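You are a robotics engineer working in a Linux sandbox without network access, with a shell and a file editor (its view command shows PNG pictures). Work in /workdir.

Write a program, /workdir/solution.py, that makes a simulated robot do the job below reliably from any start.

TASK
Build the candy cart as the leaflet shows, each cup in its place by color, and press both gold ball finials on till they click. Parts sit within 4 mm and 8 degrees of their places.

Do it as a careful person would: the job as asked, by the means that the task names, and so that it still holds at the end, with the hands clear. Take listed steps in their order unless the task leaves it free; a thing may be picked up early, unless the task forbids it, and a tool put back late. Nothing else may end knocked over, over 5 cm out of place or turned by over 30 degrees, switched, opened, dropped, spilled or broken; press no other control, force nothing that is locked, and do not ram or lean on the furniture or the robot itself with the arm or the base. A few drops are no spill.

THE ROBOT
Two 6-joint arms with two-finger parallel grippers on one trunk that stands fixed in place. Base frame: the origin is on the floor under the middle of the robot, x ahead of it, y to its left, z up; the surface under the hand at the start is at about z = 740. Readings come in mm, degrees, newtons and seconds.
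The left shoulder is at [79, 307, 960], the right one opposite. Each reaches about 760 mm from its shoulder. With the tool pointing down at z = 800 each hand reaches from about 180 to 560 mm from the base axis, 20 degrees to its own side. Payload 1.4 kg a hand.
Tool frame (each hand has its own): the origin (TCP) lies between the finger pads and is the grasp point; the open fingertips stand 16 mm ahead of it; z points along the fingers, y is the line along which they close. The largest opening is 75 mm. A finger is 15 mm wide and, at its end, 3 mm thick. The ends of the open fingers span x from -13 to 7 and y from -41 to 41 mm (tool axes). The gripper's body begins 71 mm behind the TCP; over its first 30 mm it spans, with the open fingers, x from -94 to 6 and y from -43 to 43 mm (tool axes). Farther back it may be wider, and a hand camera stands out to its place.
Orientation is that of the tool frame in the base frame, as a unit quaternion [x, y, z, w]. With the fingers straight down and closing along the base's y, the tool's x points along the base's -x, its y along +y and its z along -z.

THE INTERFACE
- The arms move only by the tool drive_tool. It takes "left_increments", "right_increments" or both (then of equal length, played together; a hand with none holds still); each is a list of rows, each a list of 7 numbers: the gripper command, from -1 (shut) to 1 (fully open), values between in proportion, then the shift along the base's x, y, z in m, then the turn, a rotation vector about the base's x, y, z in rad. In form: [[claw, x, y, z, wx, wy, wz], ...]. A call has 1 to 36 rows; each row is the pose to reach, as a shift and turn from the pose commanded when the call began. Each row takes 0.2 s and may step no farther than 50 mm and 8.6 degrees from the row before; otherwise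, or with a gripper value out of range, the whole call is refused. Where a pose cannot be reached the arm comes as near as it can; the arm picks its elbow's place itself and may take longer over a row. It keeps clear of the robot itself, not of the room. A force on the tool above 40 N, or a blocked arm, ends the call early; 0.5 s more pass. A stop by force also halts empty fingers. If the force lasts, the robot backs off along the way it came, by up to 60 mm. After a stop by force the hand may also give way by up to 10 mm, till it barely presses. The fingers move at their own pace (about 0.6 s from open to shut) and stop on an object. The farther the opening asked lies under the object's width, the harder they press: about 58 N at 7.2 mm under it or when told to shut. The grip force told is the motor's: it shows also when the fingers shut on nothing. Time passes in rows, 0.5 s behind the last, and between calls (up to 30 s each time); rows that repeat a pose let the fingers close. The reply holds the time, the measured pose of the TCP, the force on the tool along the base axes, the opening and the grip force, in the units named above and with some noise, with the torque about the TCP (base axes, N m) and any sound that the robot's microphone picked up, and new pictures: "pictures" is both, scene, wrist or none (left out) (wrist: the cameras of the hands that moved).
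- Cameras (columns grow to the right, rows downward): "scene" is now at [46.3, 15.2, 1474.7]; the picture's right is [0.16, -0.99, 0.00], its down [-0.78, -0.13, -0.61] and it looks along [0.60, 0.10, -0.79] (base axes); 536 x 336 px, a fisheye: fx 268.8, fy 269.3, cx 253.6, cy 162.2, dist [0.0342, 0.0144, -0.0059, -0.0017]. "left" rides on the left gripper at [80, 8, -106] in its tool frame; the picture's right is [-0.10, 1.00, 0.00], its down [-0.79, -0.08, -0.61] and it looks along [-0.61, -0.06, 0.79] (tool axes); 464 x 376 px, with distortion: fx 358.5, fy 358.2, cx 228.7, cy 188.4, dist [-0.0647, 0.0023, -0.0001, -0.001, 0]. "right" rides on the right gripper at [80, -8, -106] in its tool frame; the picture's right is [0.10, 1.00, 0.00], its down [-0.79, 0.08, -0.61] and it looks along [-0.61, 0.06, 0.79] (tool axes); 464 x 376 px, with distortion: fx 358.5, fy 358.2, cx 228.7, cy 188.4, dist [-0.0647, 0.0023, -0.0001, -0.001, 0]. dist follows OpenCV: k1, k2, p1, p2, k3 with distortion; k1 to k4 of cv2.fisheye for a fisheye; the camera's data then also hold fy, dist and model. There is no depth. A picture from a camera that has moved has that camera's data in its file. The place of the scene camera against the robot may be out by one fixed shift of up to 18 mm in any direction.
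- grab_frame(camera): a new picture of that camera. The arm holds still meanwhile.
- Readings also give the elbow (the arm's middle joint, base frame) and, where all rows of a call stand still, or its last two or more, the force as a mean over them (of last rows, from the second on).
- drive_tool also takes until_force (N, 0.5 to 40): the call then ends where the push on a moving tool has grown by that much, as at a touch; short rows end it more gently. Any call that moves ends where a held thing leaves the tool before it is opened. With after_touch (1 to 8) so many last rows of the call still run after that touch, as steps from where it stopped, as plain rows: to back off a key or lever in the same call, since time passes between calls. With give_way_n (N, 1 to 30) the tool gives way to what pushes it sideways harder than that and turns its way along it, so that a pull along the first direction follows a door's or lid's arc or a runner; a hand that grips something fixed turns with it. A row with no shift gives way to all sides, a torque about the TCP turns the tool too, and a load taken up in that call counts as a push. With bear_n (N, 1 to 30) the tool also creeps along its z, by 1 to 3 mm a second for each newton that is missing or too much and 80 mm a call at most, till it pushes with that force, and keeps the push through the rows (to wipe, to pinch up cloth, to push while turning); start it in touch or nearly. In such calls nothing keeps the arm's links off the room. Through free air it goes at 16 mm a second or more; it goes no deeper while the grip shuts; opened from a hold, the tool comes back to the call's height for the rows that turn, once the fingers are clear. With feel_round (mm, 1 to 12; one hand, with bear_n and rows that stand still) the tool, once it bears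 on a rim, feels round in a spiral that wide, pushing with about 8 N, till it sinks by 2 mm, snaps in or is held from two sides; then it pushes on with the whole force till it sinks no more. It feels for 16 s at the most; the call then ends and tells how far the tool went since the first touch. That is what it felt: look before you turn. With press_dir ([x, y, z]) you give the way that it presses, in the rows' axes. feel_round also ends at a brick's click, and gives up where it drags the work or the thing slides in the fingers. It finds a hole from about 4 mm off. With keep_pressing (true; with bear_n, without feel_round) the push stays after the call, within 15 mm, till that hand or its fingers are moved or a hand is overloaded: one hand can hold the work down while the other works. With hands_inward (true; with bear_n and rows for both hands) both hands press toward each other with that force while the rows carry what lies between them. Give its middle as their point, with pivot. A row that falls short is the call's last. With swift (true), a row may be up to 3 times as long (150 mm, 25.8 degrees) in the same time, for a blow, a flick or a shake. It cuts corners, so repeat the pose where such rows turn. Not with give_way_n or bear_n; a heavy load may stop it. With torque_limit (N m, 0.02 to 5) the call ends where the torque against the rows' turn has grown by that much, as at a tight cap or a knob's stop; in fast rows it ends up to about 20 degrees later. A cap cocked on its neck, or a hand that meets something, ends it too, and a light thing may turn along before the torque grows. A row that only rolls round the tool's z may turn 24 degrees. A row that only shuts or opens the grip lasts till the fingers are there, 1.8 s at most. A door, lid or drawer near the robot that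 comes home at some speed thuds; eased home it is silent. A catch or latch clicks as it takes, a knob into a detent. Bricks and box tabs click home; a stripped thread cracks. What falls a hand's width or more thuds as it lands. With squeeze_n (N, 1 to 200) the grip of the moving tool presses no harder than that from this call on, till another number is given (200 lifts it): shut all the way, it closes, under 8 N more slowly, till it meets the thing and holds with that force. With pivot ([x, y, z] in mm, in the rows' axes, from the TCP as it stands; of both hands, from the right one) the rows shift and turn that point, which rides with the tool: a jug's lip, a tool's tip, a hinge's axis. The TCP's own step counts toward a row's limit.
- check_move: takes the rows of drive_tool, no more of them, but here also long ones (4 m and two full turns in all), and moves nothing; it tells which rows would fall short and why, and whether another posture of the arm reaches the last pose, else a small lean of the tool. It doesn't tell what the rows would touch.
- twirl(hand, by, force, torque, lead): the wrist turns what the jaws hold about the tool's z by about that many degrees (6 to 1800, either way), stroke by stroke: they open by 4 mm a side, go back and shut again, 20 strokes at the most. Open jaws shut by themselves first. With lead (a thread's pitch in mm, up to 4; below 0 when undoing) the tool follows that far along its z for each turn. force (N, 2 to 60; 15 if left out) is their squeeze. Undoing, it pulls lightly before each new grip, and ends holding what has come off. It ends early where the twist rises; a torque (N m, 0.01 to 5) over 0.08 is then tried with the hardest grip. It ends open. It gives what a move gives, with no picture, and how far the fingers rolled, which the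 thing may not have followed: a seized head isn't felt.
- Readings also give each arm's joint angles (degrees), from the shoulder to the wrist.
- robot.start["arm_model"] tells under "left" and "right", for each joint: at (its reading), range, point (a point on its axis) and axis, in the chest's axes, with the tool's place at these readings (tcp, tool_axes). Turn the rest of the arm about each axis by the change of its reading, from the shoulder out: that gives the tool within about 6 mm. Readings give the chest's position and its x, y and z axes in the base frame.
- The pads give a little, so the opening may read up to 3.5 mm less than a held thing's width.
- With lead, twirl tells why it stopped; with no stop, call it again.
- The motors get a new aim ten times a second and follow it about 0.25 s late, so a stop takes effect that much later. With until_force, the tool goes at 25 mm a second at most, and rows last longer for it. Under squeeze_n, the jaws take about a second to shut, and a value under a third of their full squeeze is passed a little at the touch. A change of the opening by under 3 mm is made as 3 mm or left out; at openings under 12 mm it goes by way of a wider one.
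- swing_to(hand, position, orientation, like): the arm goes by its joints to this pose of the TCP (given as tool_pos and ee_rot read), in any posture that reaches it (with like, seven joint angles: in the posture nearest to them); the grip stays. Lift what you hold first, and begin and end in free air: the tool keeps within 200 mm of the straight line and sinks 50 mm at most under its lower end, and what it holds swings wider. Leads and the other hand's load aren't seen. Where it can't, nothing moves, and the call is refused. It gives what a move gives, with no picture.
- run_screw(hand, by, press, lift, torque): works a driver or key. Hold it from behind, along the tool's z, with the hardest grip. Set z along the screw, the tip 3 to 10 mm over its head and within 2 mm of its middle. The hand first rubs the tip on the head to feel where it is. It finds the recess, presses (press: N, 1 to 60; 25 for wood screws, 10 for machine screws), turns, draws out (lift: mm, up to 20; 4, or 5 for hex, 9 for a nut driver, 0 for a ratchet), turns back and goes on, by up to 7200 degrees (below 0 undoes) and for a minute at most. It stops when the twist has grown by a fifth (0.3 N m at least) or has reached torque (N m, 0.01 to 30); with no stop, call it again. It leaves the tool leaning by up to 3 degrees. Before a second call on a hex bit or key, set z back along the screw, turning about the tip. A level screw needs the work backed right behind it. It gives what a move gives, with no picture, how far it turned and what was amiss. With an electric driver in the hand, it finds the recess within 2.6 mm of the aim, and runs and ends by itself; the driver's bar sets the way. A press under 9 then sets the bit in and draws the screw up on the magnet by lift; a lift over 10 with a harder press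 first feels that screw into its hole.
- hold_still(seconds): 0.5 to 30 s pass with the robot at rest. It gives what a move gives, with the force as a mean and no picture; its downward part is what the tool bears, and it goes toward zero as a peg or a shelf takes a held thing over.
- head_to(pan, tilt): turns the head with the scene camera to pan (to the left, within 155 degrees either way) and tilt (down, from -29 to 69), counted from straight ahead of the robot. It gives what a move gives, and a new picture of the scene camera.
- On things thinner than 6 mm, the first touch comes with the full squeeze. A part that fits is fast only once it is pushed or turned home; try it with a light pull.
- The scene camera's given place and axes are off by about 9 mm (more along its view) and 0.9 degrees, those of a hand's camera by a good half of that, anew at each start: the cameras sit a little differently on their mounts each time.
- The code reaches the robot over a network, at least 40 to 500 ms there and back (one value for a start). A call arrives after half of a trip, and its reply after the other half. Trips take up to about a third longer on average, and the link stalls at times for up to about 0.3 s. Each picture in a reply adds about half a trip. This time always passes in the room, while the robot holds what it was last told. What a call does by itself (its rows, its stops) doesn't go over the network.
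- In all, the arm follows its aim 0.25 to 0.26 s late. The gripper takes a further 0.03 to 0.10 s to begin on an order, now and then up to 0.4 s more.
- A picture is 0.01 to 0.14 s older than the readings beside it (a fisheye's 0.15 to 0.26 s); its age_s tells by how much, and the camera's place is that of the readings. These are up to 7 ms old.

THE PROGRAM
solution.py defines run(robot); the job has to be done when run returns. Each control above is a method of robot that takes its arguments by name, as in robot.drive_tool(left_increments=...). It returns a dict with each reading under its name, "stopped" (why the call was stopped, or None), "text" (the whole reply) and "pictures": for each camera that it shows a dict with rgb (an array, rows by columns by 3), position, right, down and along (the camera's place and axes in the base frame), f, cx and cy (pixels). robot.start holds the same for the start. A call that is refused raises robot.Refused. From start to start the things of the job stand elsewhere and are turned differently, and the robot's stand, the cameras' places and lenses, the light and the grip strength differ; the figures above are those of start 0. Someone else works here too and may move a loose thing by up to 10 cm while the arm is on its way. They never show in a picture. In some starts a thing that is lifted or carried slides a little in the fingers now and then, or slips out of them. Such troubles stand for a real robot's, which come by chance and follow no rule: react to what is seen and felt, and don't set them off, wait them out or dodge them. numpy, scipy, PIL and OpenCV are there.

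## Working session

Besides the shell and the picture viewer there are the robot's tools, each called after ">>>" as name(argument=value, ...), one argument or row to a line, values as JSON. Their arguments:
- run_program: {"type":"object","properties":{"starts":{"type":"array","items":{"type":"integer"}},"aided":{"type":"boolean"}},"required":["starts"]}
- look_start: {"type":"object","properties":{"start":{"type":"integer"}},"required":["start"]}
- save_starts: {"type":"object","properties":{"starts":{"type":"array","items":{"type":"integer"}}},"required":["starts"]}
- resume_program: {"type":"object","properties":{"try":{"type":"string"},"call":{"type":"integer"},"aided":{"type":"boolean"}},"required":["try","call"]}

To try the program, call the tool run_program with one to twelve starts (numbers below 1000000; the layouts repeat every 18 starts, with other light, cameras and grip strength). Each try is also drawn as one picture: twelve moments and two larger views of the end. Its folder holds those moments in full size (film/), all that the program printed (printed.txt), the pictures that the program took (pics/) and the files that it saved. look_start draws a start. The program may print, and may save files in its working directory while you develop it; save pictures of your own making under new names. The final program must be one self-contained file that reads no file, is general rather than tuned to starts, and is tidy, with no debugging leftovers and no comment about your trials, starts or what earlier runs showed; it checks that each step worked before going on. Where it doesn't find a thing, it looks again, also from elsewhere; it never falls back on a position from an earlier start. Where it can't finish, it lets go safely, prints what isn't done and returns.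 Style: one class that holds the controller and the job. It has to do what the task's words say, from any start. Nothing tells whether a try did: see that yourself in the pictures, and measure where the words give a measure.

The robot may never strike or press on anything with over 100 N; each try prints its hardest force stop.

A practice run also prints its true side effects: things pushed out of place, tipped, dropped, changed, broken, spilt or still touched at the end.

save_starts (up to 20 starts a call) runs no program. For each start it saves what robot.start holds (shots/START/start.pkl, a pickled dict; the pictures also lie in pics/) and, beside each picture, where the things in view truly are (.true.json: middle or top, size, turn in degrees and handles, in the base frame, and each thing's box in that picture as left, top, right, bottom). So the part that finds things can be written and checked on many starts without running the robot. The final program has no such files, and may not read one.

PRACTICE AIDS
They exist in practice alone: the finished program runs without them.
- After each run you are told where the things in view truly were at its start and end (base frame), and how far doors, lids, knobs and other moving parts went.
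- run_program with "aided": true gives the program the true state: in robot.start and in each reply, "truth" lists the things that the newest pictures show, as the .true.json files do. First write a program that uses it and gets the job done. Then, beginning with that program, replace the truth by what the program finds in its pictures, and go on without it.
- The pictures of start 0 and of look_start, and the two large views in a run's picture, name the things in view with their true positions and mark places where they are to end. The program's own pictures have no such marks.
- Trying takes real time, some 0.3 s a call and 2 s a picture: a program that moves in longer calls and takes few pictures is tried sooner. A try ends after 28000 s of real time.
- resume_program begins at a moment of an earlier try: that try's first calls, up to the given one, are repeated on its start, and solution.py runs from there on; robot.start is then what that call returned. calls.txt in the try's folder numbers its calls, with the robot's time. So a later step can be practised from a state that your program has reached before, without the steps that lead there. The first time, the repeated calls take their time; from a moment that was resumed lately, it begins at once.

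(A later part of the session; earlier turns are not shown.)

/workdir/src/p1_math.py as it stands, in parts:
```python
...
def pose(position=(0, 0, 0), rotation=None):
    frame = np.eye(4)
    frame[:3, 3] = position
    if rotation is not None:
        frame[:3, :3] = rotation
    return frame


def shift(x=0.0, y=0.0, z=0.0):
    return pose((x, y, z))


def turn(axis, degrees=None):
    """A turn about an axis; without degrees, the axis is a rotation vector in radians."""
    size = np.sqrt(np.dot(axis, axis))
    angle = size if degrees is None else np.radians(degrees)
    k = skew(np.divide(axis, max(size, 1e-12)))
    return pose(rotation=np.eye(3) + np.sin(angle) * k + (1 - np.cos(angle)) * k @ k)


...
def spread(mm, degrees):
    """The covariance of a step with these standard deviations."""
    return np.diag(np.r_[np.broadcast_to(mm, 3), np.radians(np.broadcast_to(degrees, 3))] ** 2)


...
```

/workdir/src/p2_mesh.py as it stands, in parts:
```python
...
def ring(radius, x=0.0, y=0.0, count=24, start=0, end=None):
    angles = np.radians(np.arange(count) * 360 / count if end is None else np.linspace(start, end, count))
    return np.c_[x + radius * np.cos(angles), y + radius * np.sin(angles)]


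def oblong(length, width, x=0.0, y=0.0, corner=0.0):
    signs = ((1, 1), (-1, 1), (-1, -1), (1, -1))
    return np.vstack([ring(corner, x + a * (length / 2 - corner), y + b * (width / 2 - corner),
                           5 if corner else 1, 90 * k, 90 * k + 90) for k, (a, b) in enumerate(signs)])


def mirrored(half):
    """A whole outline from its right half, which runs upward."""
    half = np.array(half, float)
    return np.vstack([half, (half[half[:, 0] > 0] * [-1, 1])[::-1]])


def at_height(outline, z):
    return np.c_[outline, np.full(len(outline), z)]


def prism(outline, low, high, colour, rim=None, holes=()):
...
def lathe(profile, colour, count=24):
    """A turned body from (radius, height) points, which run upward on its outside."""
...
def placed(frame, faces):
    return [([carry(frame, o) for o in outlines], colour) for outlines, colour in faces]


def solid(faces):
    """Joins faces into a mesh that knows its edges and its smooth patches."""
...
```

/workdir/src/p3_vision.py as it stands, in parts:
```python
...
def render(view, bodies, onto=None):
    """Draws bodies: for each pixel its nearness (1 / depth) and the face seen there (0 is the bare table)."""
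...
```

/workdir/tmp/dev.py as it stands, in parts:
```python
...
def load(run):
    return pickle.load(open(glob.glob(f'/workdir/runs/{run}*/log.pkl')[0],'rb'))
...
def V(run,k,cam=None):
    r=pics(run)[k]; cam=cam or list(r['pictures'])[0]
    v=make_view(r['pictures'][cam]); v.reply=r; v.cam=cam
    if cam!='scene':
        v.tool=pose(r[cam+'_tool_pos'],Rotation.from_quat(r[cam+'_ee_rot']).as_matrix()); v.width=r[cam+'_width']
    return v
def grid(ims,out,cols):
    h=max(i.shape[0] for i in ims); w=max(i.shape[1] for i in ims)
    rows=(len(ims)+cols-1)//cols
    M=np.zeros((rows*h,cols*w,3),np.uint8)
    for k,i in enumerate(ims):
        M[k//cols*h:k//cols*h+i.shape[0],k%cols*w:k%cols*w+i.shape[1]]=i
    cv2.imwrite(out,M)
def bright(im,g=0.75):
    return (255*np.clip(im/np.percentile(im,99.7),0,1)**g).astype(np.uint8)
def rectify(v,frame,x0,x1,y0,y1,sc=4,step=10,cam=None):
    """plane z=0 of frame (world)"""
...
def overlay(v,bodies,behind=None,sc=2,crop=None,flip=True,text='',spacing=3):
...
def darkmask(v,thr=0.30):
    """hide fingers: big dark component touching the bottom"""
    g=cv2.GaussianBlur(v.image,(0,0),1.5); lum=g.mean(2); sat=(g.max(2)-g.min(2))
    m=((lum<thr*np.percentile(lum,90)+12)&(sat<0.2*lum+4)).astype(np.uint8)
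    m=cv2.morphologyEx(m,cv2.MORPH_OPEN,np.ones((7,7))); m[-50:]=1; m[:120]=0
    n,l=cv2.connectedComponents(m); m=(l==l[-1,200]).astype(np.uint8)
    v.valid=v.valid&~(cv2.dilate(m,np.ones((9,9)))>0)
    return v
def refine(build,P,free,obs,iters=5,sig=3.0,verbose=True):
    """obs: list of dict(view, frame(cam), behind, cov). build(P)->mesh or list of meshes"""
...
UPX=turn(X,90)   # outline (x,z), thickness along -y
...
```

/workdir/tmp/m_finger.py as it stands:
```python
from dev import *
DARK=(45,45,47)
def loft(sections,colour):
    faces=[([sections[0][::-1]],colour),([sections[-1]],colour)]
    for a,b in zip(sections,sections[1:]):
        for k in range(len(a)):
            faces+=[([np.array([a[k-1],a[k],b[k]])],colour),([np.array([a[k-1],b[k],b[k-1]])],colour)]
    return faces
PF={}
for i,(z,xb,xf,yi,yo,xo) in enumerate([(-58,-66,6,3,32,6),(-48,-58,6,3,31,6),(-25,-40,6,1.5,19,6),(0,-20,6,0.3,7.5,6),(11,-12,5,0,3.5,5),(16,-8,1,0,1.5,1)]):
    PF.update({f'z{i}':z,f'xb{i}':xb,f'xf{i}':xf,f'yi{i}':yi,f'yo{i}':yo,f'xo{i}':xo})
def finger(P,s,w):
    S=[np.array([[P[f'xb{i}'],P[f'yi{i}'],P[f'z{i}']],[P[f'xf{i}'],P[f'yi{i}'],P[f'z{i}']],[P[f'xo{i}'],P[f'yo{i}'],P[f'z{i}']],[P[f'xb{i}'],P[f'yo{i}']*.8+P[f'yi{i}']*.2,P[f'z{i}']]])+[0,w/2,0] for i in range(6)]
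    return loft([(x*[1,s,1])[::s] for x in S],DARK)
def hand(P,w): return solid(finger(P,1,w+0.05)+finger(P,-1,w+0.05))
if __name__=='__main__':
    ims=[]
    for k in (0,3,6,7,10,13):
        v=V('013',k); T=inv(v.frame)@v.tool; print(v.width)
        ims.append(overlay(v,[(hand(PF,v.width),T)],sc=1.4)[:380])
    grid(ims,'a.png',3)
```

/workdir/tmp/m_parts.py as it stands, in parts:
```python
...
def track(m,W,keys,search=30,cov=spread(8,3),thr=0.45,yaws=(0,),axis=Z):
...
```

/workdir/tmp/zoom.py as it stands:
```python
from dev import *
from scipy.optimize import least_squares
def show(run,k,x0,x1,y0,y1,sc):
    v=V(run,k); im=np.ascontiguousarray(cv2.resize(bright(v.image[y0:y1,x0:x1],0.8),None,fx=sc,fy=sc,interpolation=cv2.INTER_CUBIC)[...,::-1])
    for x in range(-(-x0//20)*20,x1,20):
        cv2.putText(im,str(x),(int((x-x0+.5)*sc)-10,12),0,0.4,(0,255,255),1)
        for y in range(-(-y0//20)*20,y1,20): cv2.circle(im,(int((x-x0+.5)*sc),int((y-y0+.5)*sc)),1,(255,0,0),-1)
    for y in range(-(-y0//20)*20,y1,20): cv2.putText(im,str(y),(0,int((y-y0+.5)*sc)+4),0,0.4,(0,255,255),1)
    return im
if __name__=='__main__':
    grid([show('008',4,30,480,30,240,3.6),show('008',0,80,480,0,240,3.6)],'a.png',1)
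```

View /workdir/tmp/a.png

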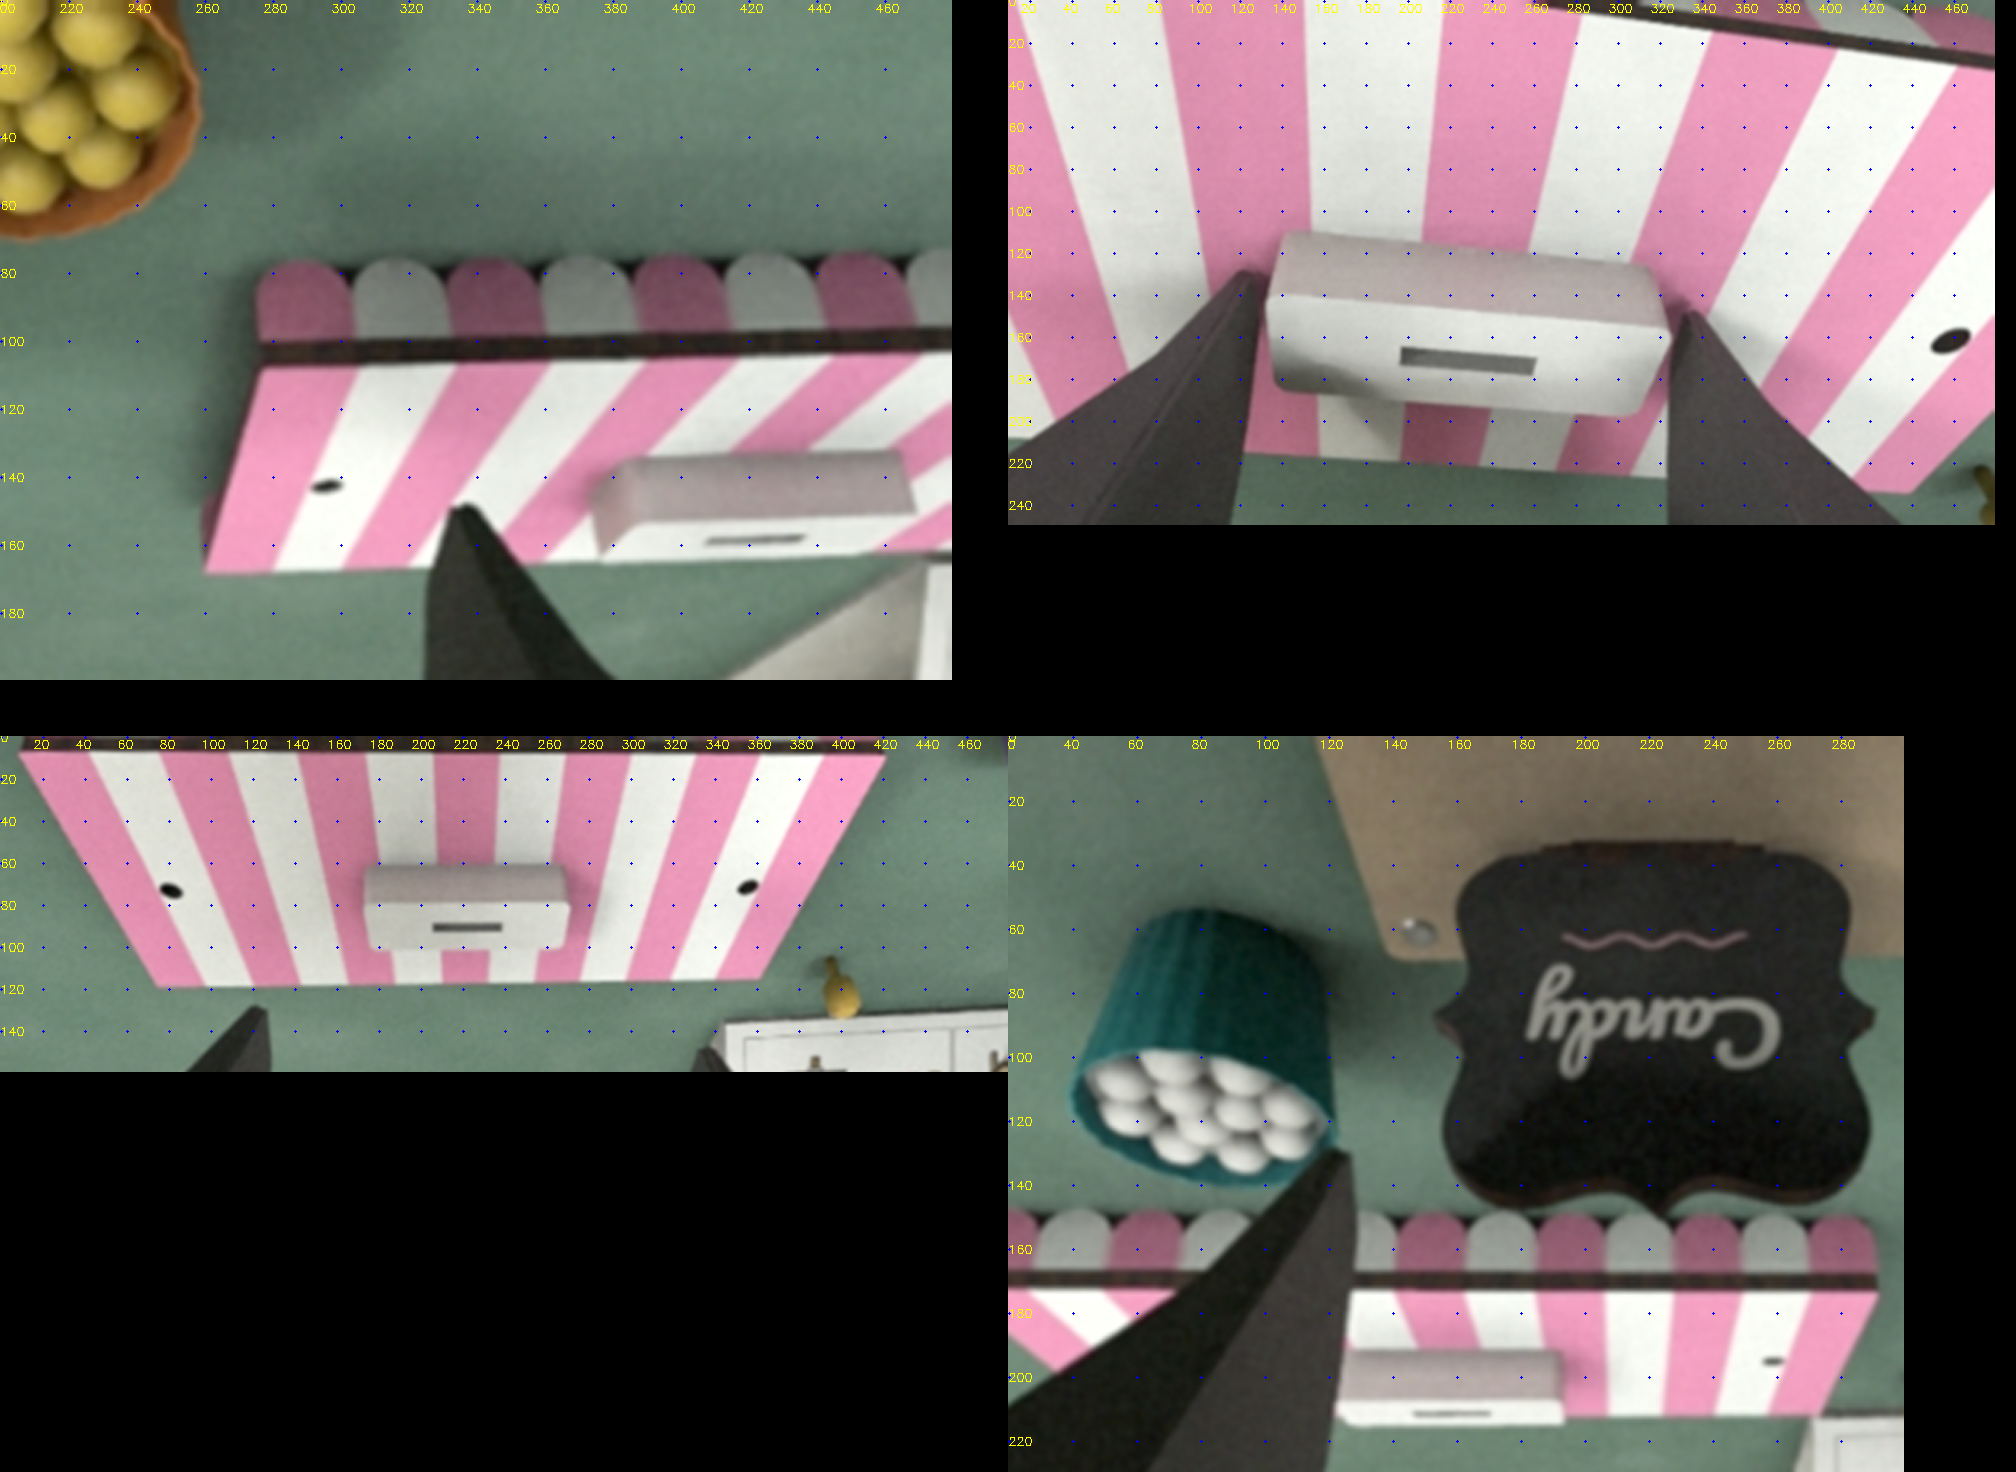

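View /workdir/tmp/b.png

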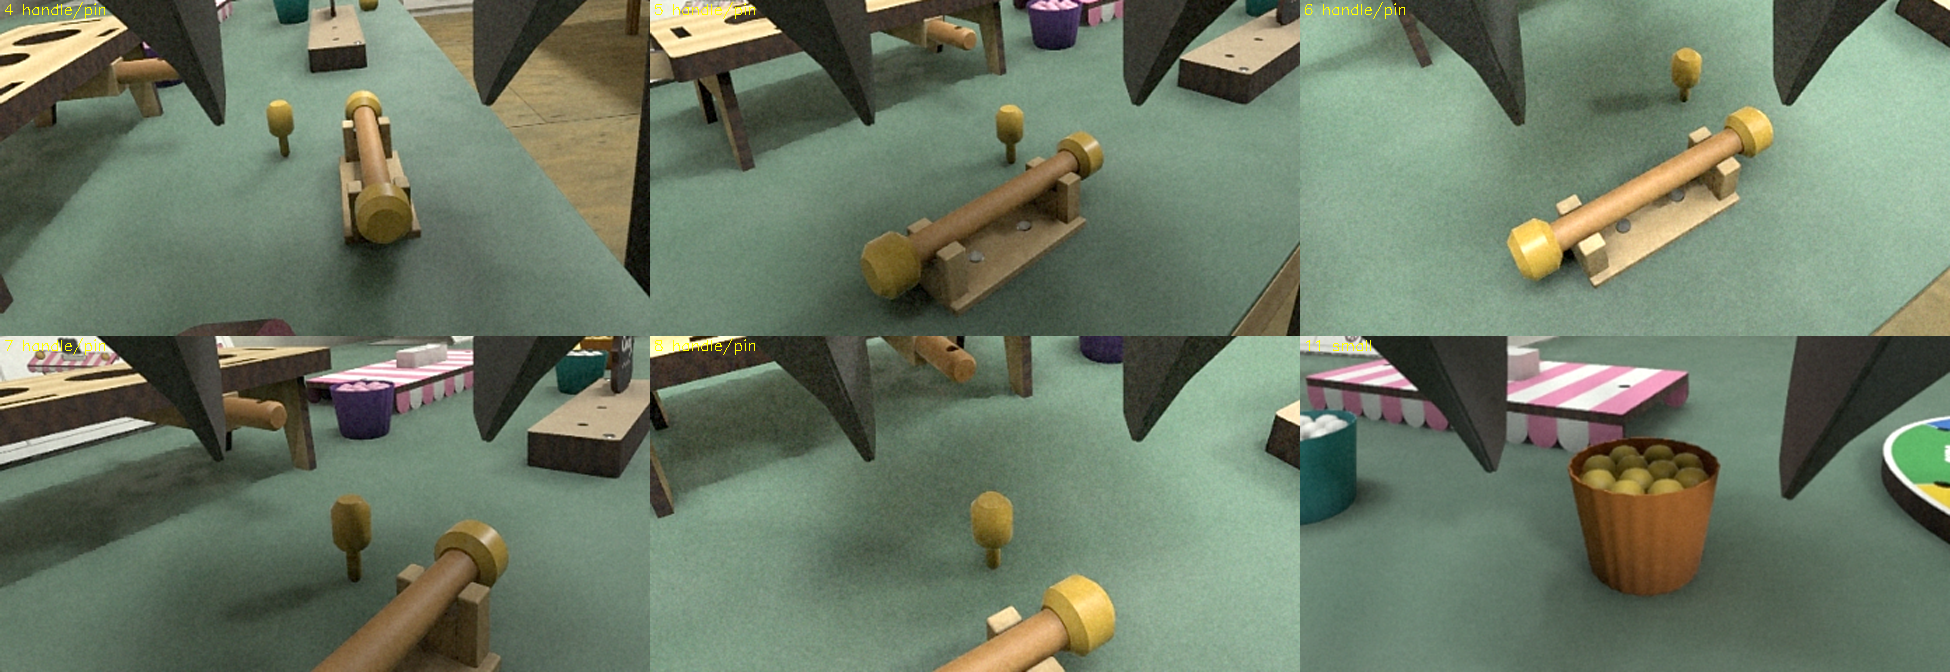

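```bash
cd /workdir/tmp && cat > m_more.py <<'E'
from m_parts import *
from m_finger import loft,DARK
CPINK=(225,135,175); CWHITE=(230,230,225)
PC=dict(L=234,W=100,t=4.5,vh=20.5,vt=2,vi=0,hx=95,hr=3.3,bl=65,bw=22,bh=14,bc=2.5,sl=20.5,sw=4.5)
def canopy(P):
    p=SimpleNamespace(**P); s=p.L/13; f=[]
    for k in range(-6,7):
        col=CWHITE if k%2 else CPINK
        f.append(([at_height(oblong(s,p.W,k*s),p.t)]+([at_height(ring(p.hr,np.sign(k)*p.hx,0,16)[::-1],p.t)] if abs(k)==5 else []),col))
        a=np.radians(np.linspace(180,360,7)); o=np.vstack([np.c_[k*s+(s/2-.02)*np.cos(a),-p.vh+s/2+s/2*np.sin(a)],[(k*s+s/2-.02,-.03),(k*s-s/2+.02,-.03)]])
        for y in (-1,1): f+=placed(shift(0,y*(p.W/2-p.vi-p.vt/2))@UPX,prism(o,-p.vt/2,p.vt/2,col))
    f+=prism(oblong(p.L,p.W),0,p.t,CWHITE,BURNT,[ring(p.hr,x,0,16) for x in (-p.hx,p.hx)])[1:]
    f+=prism(oblong(p.bl,p.bw,corner=p.bc),p.t+.05,p.t+p.bh,CWHITE,None,[oblong(p.sl,p.sw)])
    f.append(([at_height(oblong(p.sl+.05,p.sw+.05),p.t+p.bh-1)],(90,90,85)))
    return solid(f)
PP=dict(H=29,r=6.5,sr=2.2,c=0.8,z0=10.5,z1=13.5,z2=26,rt=4,rb=3)
def pin(P):
    p=SimpleNamespace(**P)
    return solid(lathe([(0,0),(p.sr-p.c,0),(p.sr,p.c),(p.sr,p.z0),(p.rb,p.z0+.05),(p.r,p.z1),(p.r,p.z2),(p.rt,p.H),(0,p.H)],GOLD,20))
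PH=dict(L=103,r=5,kr=9,k0=39,k1=41.5,k2=48,kr0=6.5,kr2=6)
def handle(P):
    p=SimpleNamespace(**P); k=lathe([(p.r+.02,p.k0),(p.kr0,p.k0),(p.kr,p.k1),(p.kr,p.k2),(p.kr2,p.L/2),(0,p.L/2)],GOLD,20)
    return solid(placed(UPX,k+placed(turn(X,180),k)+lathe([(p.r,-p.k0),(p.r,p.k0)],DOWEL,20)))
PD=dict(L=74,W=26,t=3,y=30,pt=7,px=5.5,pw=6,top=22,low=16)
def cradle(P):
    p=SimpleNamespace(**P); f=prism(oblong(p.W,p.L),0,p.t,MDF)
    for s in (-1,1): f+=placed(shift(0,s*p.y)@UPX,prism(mirrored([(p.px+p.pw,p.t+.05),(p.px+p.pw,p.top),(p.px,p.top),(p.px,p.low)]),-p.pt/2,p.pt/2,MDF))
    return solid(f)
PK=dict(H=34,R=22,r=17,w=1.2,fill=29)
def cup(P,col=(200,110,45),fill=(200,180,70)):
    p=SimpleNamespace(**P); ri=p.r+(p.R-p.r)*p.fill/p.H-p.w
    return solid(lathe([(0,0),(p.r,0),(p.R,p.H),(p.R-p.w,p.H),(ri,p.fill)],col,32)+lathe([(ri-.02,p.fill),(0,p.fill)],fill,32))
if __name__=='__main__':
    ims=[]
    obs=track(canopy(PC),pose((525,-199,760.5))@turn(Z,-92),[('005',k) for k in (5,7,8,9,10,11,12,13,15)]+[('008',k) for k in (12,14,15,21,22)]+[('007',11)],search=20,thr=0.5)
    P=refine(canopy,PC,[k for k in PC if k not in('L','vt')],obs,sig=1); pickle.dump(P,open('P_canopy.pkl','wb'))
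    ims+=[overlay(o['view'],[(canopy(P),o['frame'])],sc=1.4,crop=8,text=str(o['key'])) for o in (obs[0],obs[4],obs[-2])]
    keys=[('007',k) for k in (4,5,6,7,8)]+[('006',2)]
    obs=track(pin(PP),pose((366,125,740)),keys[:5],search=45,thr=0.35,cov=spread([8,8,3],3))
    for o in obs: o['cov']=spread(10,2)
    P=refine(pin,PP,[k for k in PP if k!='H'],obs,sig=1); pickle.dump(P,open('P_pin.pkl','wb'))
    ims+=[np.hstack([overlay(o['view'],[(pin(P),o['frame'])],sc=5,crop=20,text=str(o['key']))[:400] for o in obs[-2:]])]
    obs=track(handle(PH),pose((325,170,761)),keys[:4],search=45,thr=0.35,yaws=(0,-4,4))
    P=refine(handle,PH,[k for k in PH if k!='L'],obs,sig=1); pickle.dump(P,open('P_handle.pkl','wb')); H=handle(P)
    for o in obs:
        v=o['view']; o['behind']=render(v,[(H,o['frame'])]); F=v.frame@o['frame']; F=F@turn(Y,-np.degrees(np.arctan2(F[2,0],F[2,2]))*-1); o['frame']=inv(v.frame)@F@shift(0,0,-21); o.pop('guess'); o['cov']=spread(.3,[.3,4,.3]); o['H']=o['frame']@shift(0,0,21)
    Pd=refine(cradle,PD,list(PD),obs,sig=2,iters=8); pickle.dump(Pd,open('P_cradle.pkl','wb'))
    ims+=[overlay(o['view'],[(H,o['H']),(cradle(Pd),o['frame'])],sc=3,crop=8,text=str(o['key'])) for o in obs[1:3]]
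    obs=track(cup(PK),pose((394,-353,740)),[('007',11),('005',10),('005',11),('008',18)],search=25,thr=0.3)
    P=refine(cup,PK,['r','H'],obs,sig=1)
    ims+=[overlay(o['view'],[(cup(P),o['frame'])],sc=3,crop=8,text=str(o['key'])) for o in obs[:1]]
    v=V('005',5); ims.append(rectify(v,pose((333,-137,758))@turn(Z,-90)@UPX,-40,40,-15,65,sc=7,step=5))
    grid(ims,'a.png',3)
E
python3 m_more.py
```

```text
('005', 5) 0.61 702; ('005', 7) 0.72 446; ('005', 8) 0.62 610; ('005', 9) 0.67 414; ('005', 10) 0.56 823; ('005', 11) 0.7 514; ('005', 12) 0.8 1085; ('005', 13) 0.81 707; ('005', 15) 0.87 345; ('008', 12) 0.77 634; ('008', 14) 0.79 895; ('008', 15) 0.65 796; ('008', 21) 0.64 1157; ('008', 22) 0.66 1133; ('007', 11) 0.61 655; 
scores [0.86 0.89 0.84 0.88 0.82 0.85 0.87 0.85 0.88 0.85 0.88 0.85 0.84 0.85 0.79]
W=100.12(0.07) t=5.65(0.03) vh=17.36(0.05) vi=0.01(0.02) hx=94.97(0.07) hr=3.41(0.05) bl=64.13(0.11) bw=22.16(0.05) bh=16.11(0.03) bc=3.20(0.18) sl=22.51(0.13) sw=4.69(0.08)
('007', 4) 0.57 48; ('007', 5) 0.54 47; ('007', 6) 0.55 49; ('007', 7) 0.56 70; ('007', 8) 0.56 70; 
scores [0.67 0.69 0.65 0.68 0.71]
r=6.33(0.13) sr=2.28(0.09) c=-0.08(0.55) z0=10.82(0.67) z1=14.13(0.30) z2=25.69(0.30) rt=3.99(0.13) rb=2.77(0.85)
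('007', 4) 0.56 164; ('007', 5) 0.44 225; ('007', 6) 0.52 236; ('007', 7) 0.58 199; 
scores [0.61 0.45 0.68 0.66]
r=4.68(0.03) kr=8.94(0.06) k0=37.49(0.10) k1=40.52(0.11) k2=48.49(0.11) kr0=5.78(0.10) kr2=5.99(0.10)
scores [0.57 0.36 0.56 0.64]
L=69.41(0.38) W=27.98(0.14) t=0.50(0.18) y=29.85(0.08) pt=7.44(0.11) px=5.87(0.12) pw=5.05(0.12) top=20.09(0.17) low=16.32(0.47)
('007', 11) 0.48 258; ('005', 10) 0.3 205; ('005', 11) 0.69 323; ('008', 18) 0.55 152; 
scores [0.47 0.73 0.56]
r=16.62(0.13) H=34.33(0.10)
```

View /workdir/tmp/a.png

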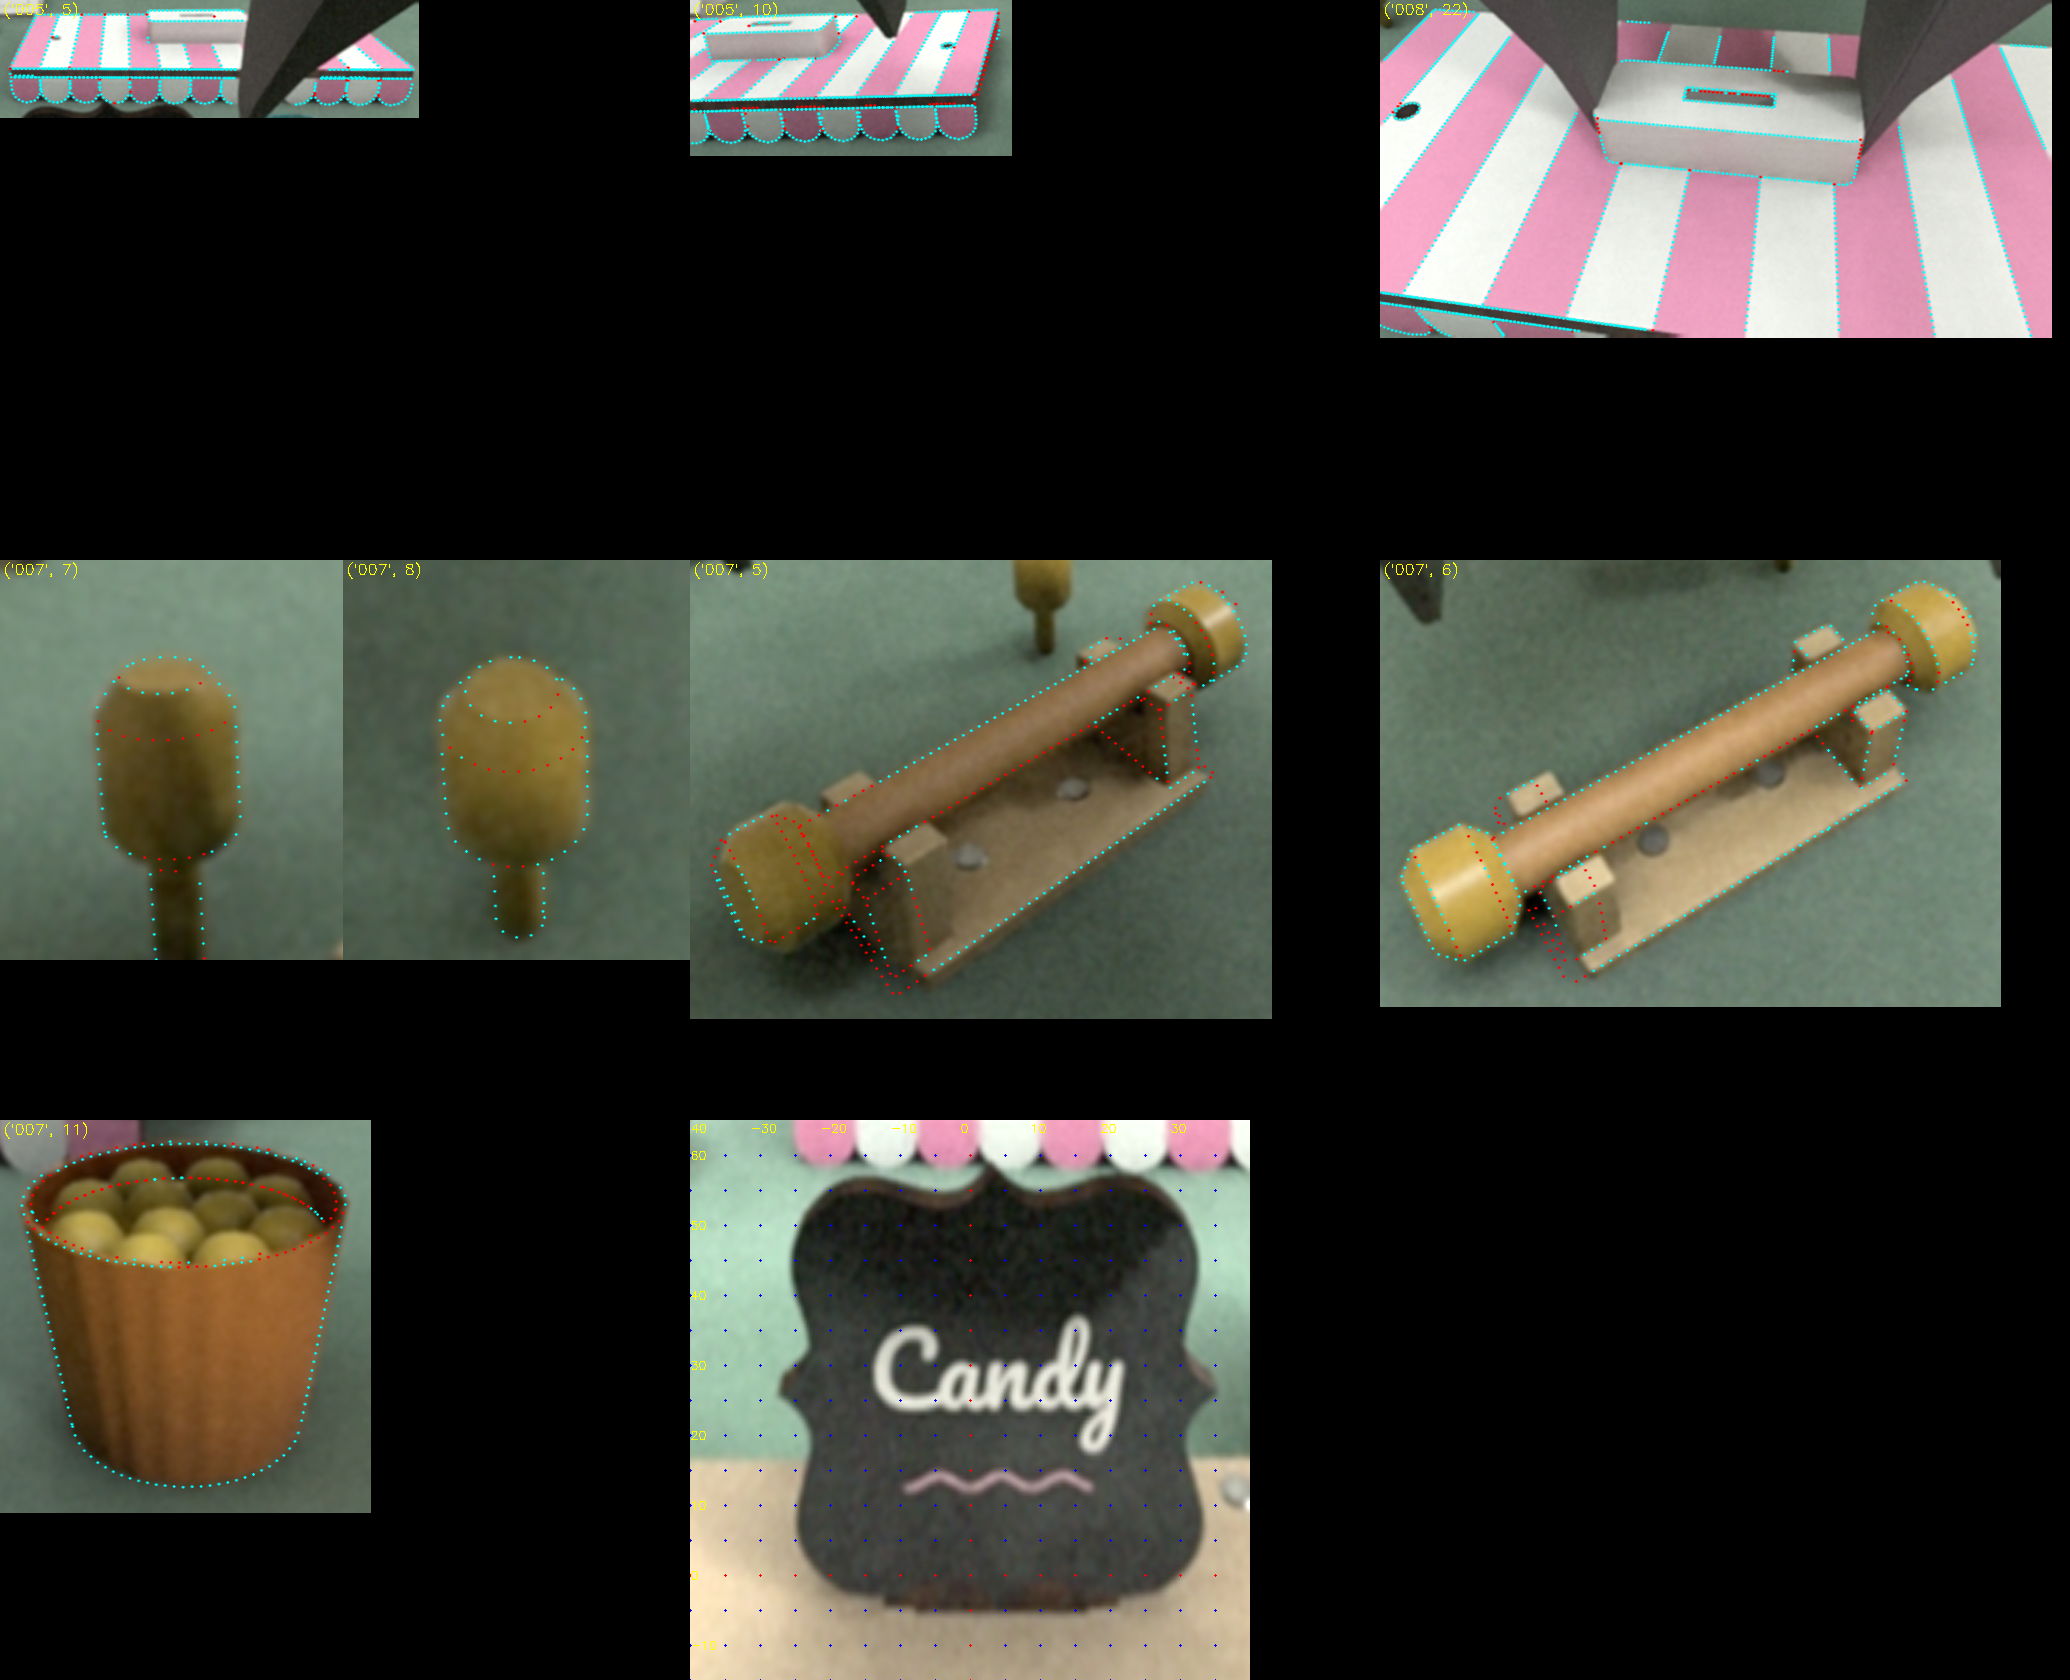

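```bash
cd /workdir/tmp && cat > t.py <<'E'
from m_more import *
ims=[]
Pr=pickle.load(open('P_rail.pkl','rb'))
for k in (0,1):
    v=darkmask(V('005',k)); ims.append(np.ascontiguousarray(cv2.resize(bright(v.image),None,fx=1.9,fy=1.9)[::-1,::-1,::-1]))
v=V('006',25,'left'); ims.append(np.ascontiguousarray(cv2.resize(bright(v.image),None,fx=1.9,fy=1.9)[::-1,::-1,::-1]))
v=V('006',17,'left'); ims.append(np.ascontiguousarray(cv2.resize(bright(v.image),None,fx=1.9,fy=1.9)[::-1,::-1,::-1]))
grid(ims,'a.png',2)
ims=[rectify(V('005',7),pose((335,-137,758))@turn(Z,-90),-125,55,-40,40,sc=5),rectify(V('008',18),pose((335,-137,758))@turn(Z,-90),-125,55,-40,40,sc=5)]
from zoom import show
ims+=[show('008',19,140,280,90,190,5),show('008',14,130,300,0,90,5)]
grid(ims,'b.png',2)
E
python3 t.py
```

```text
(no output)
```

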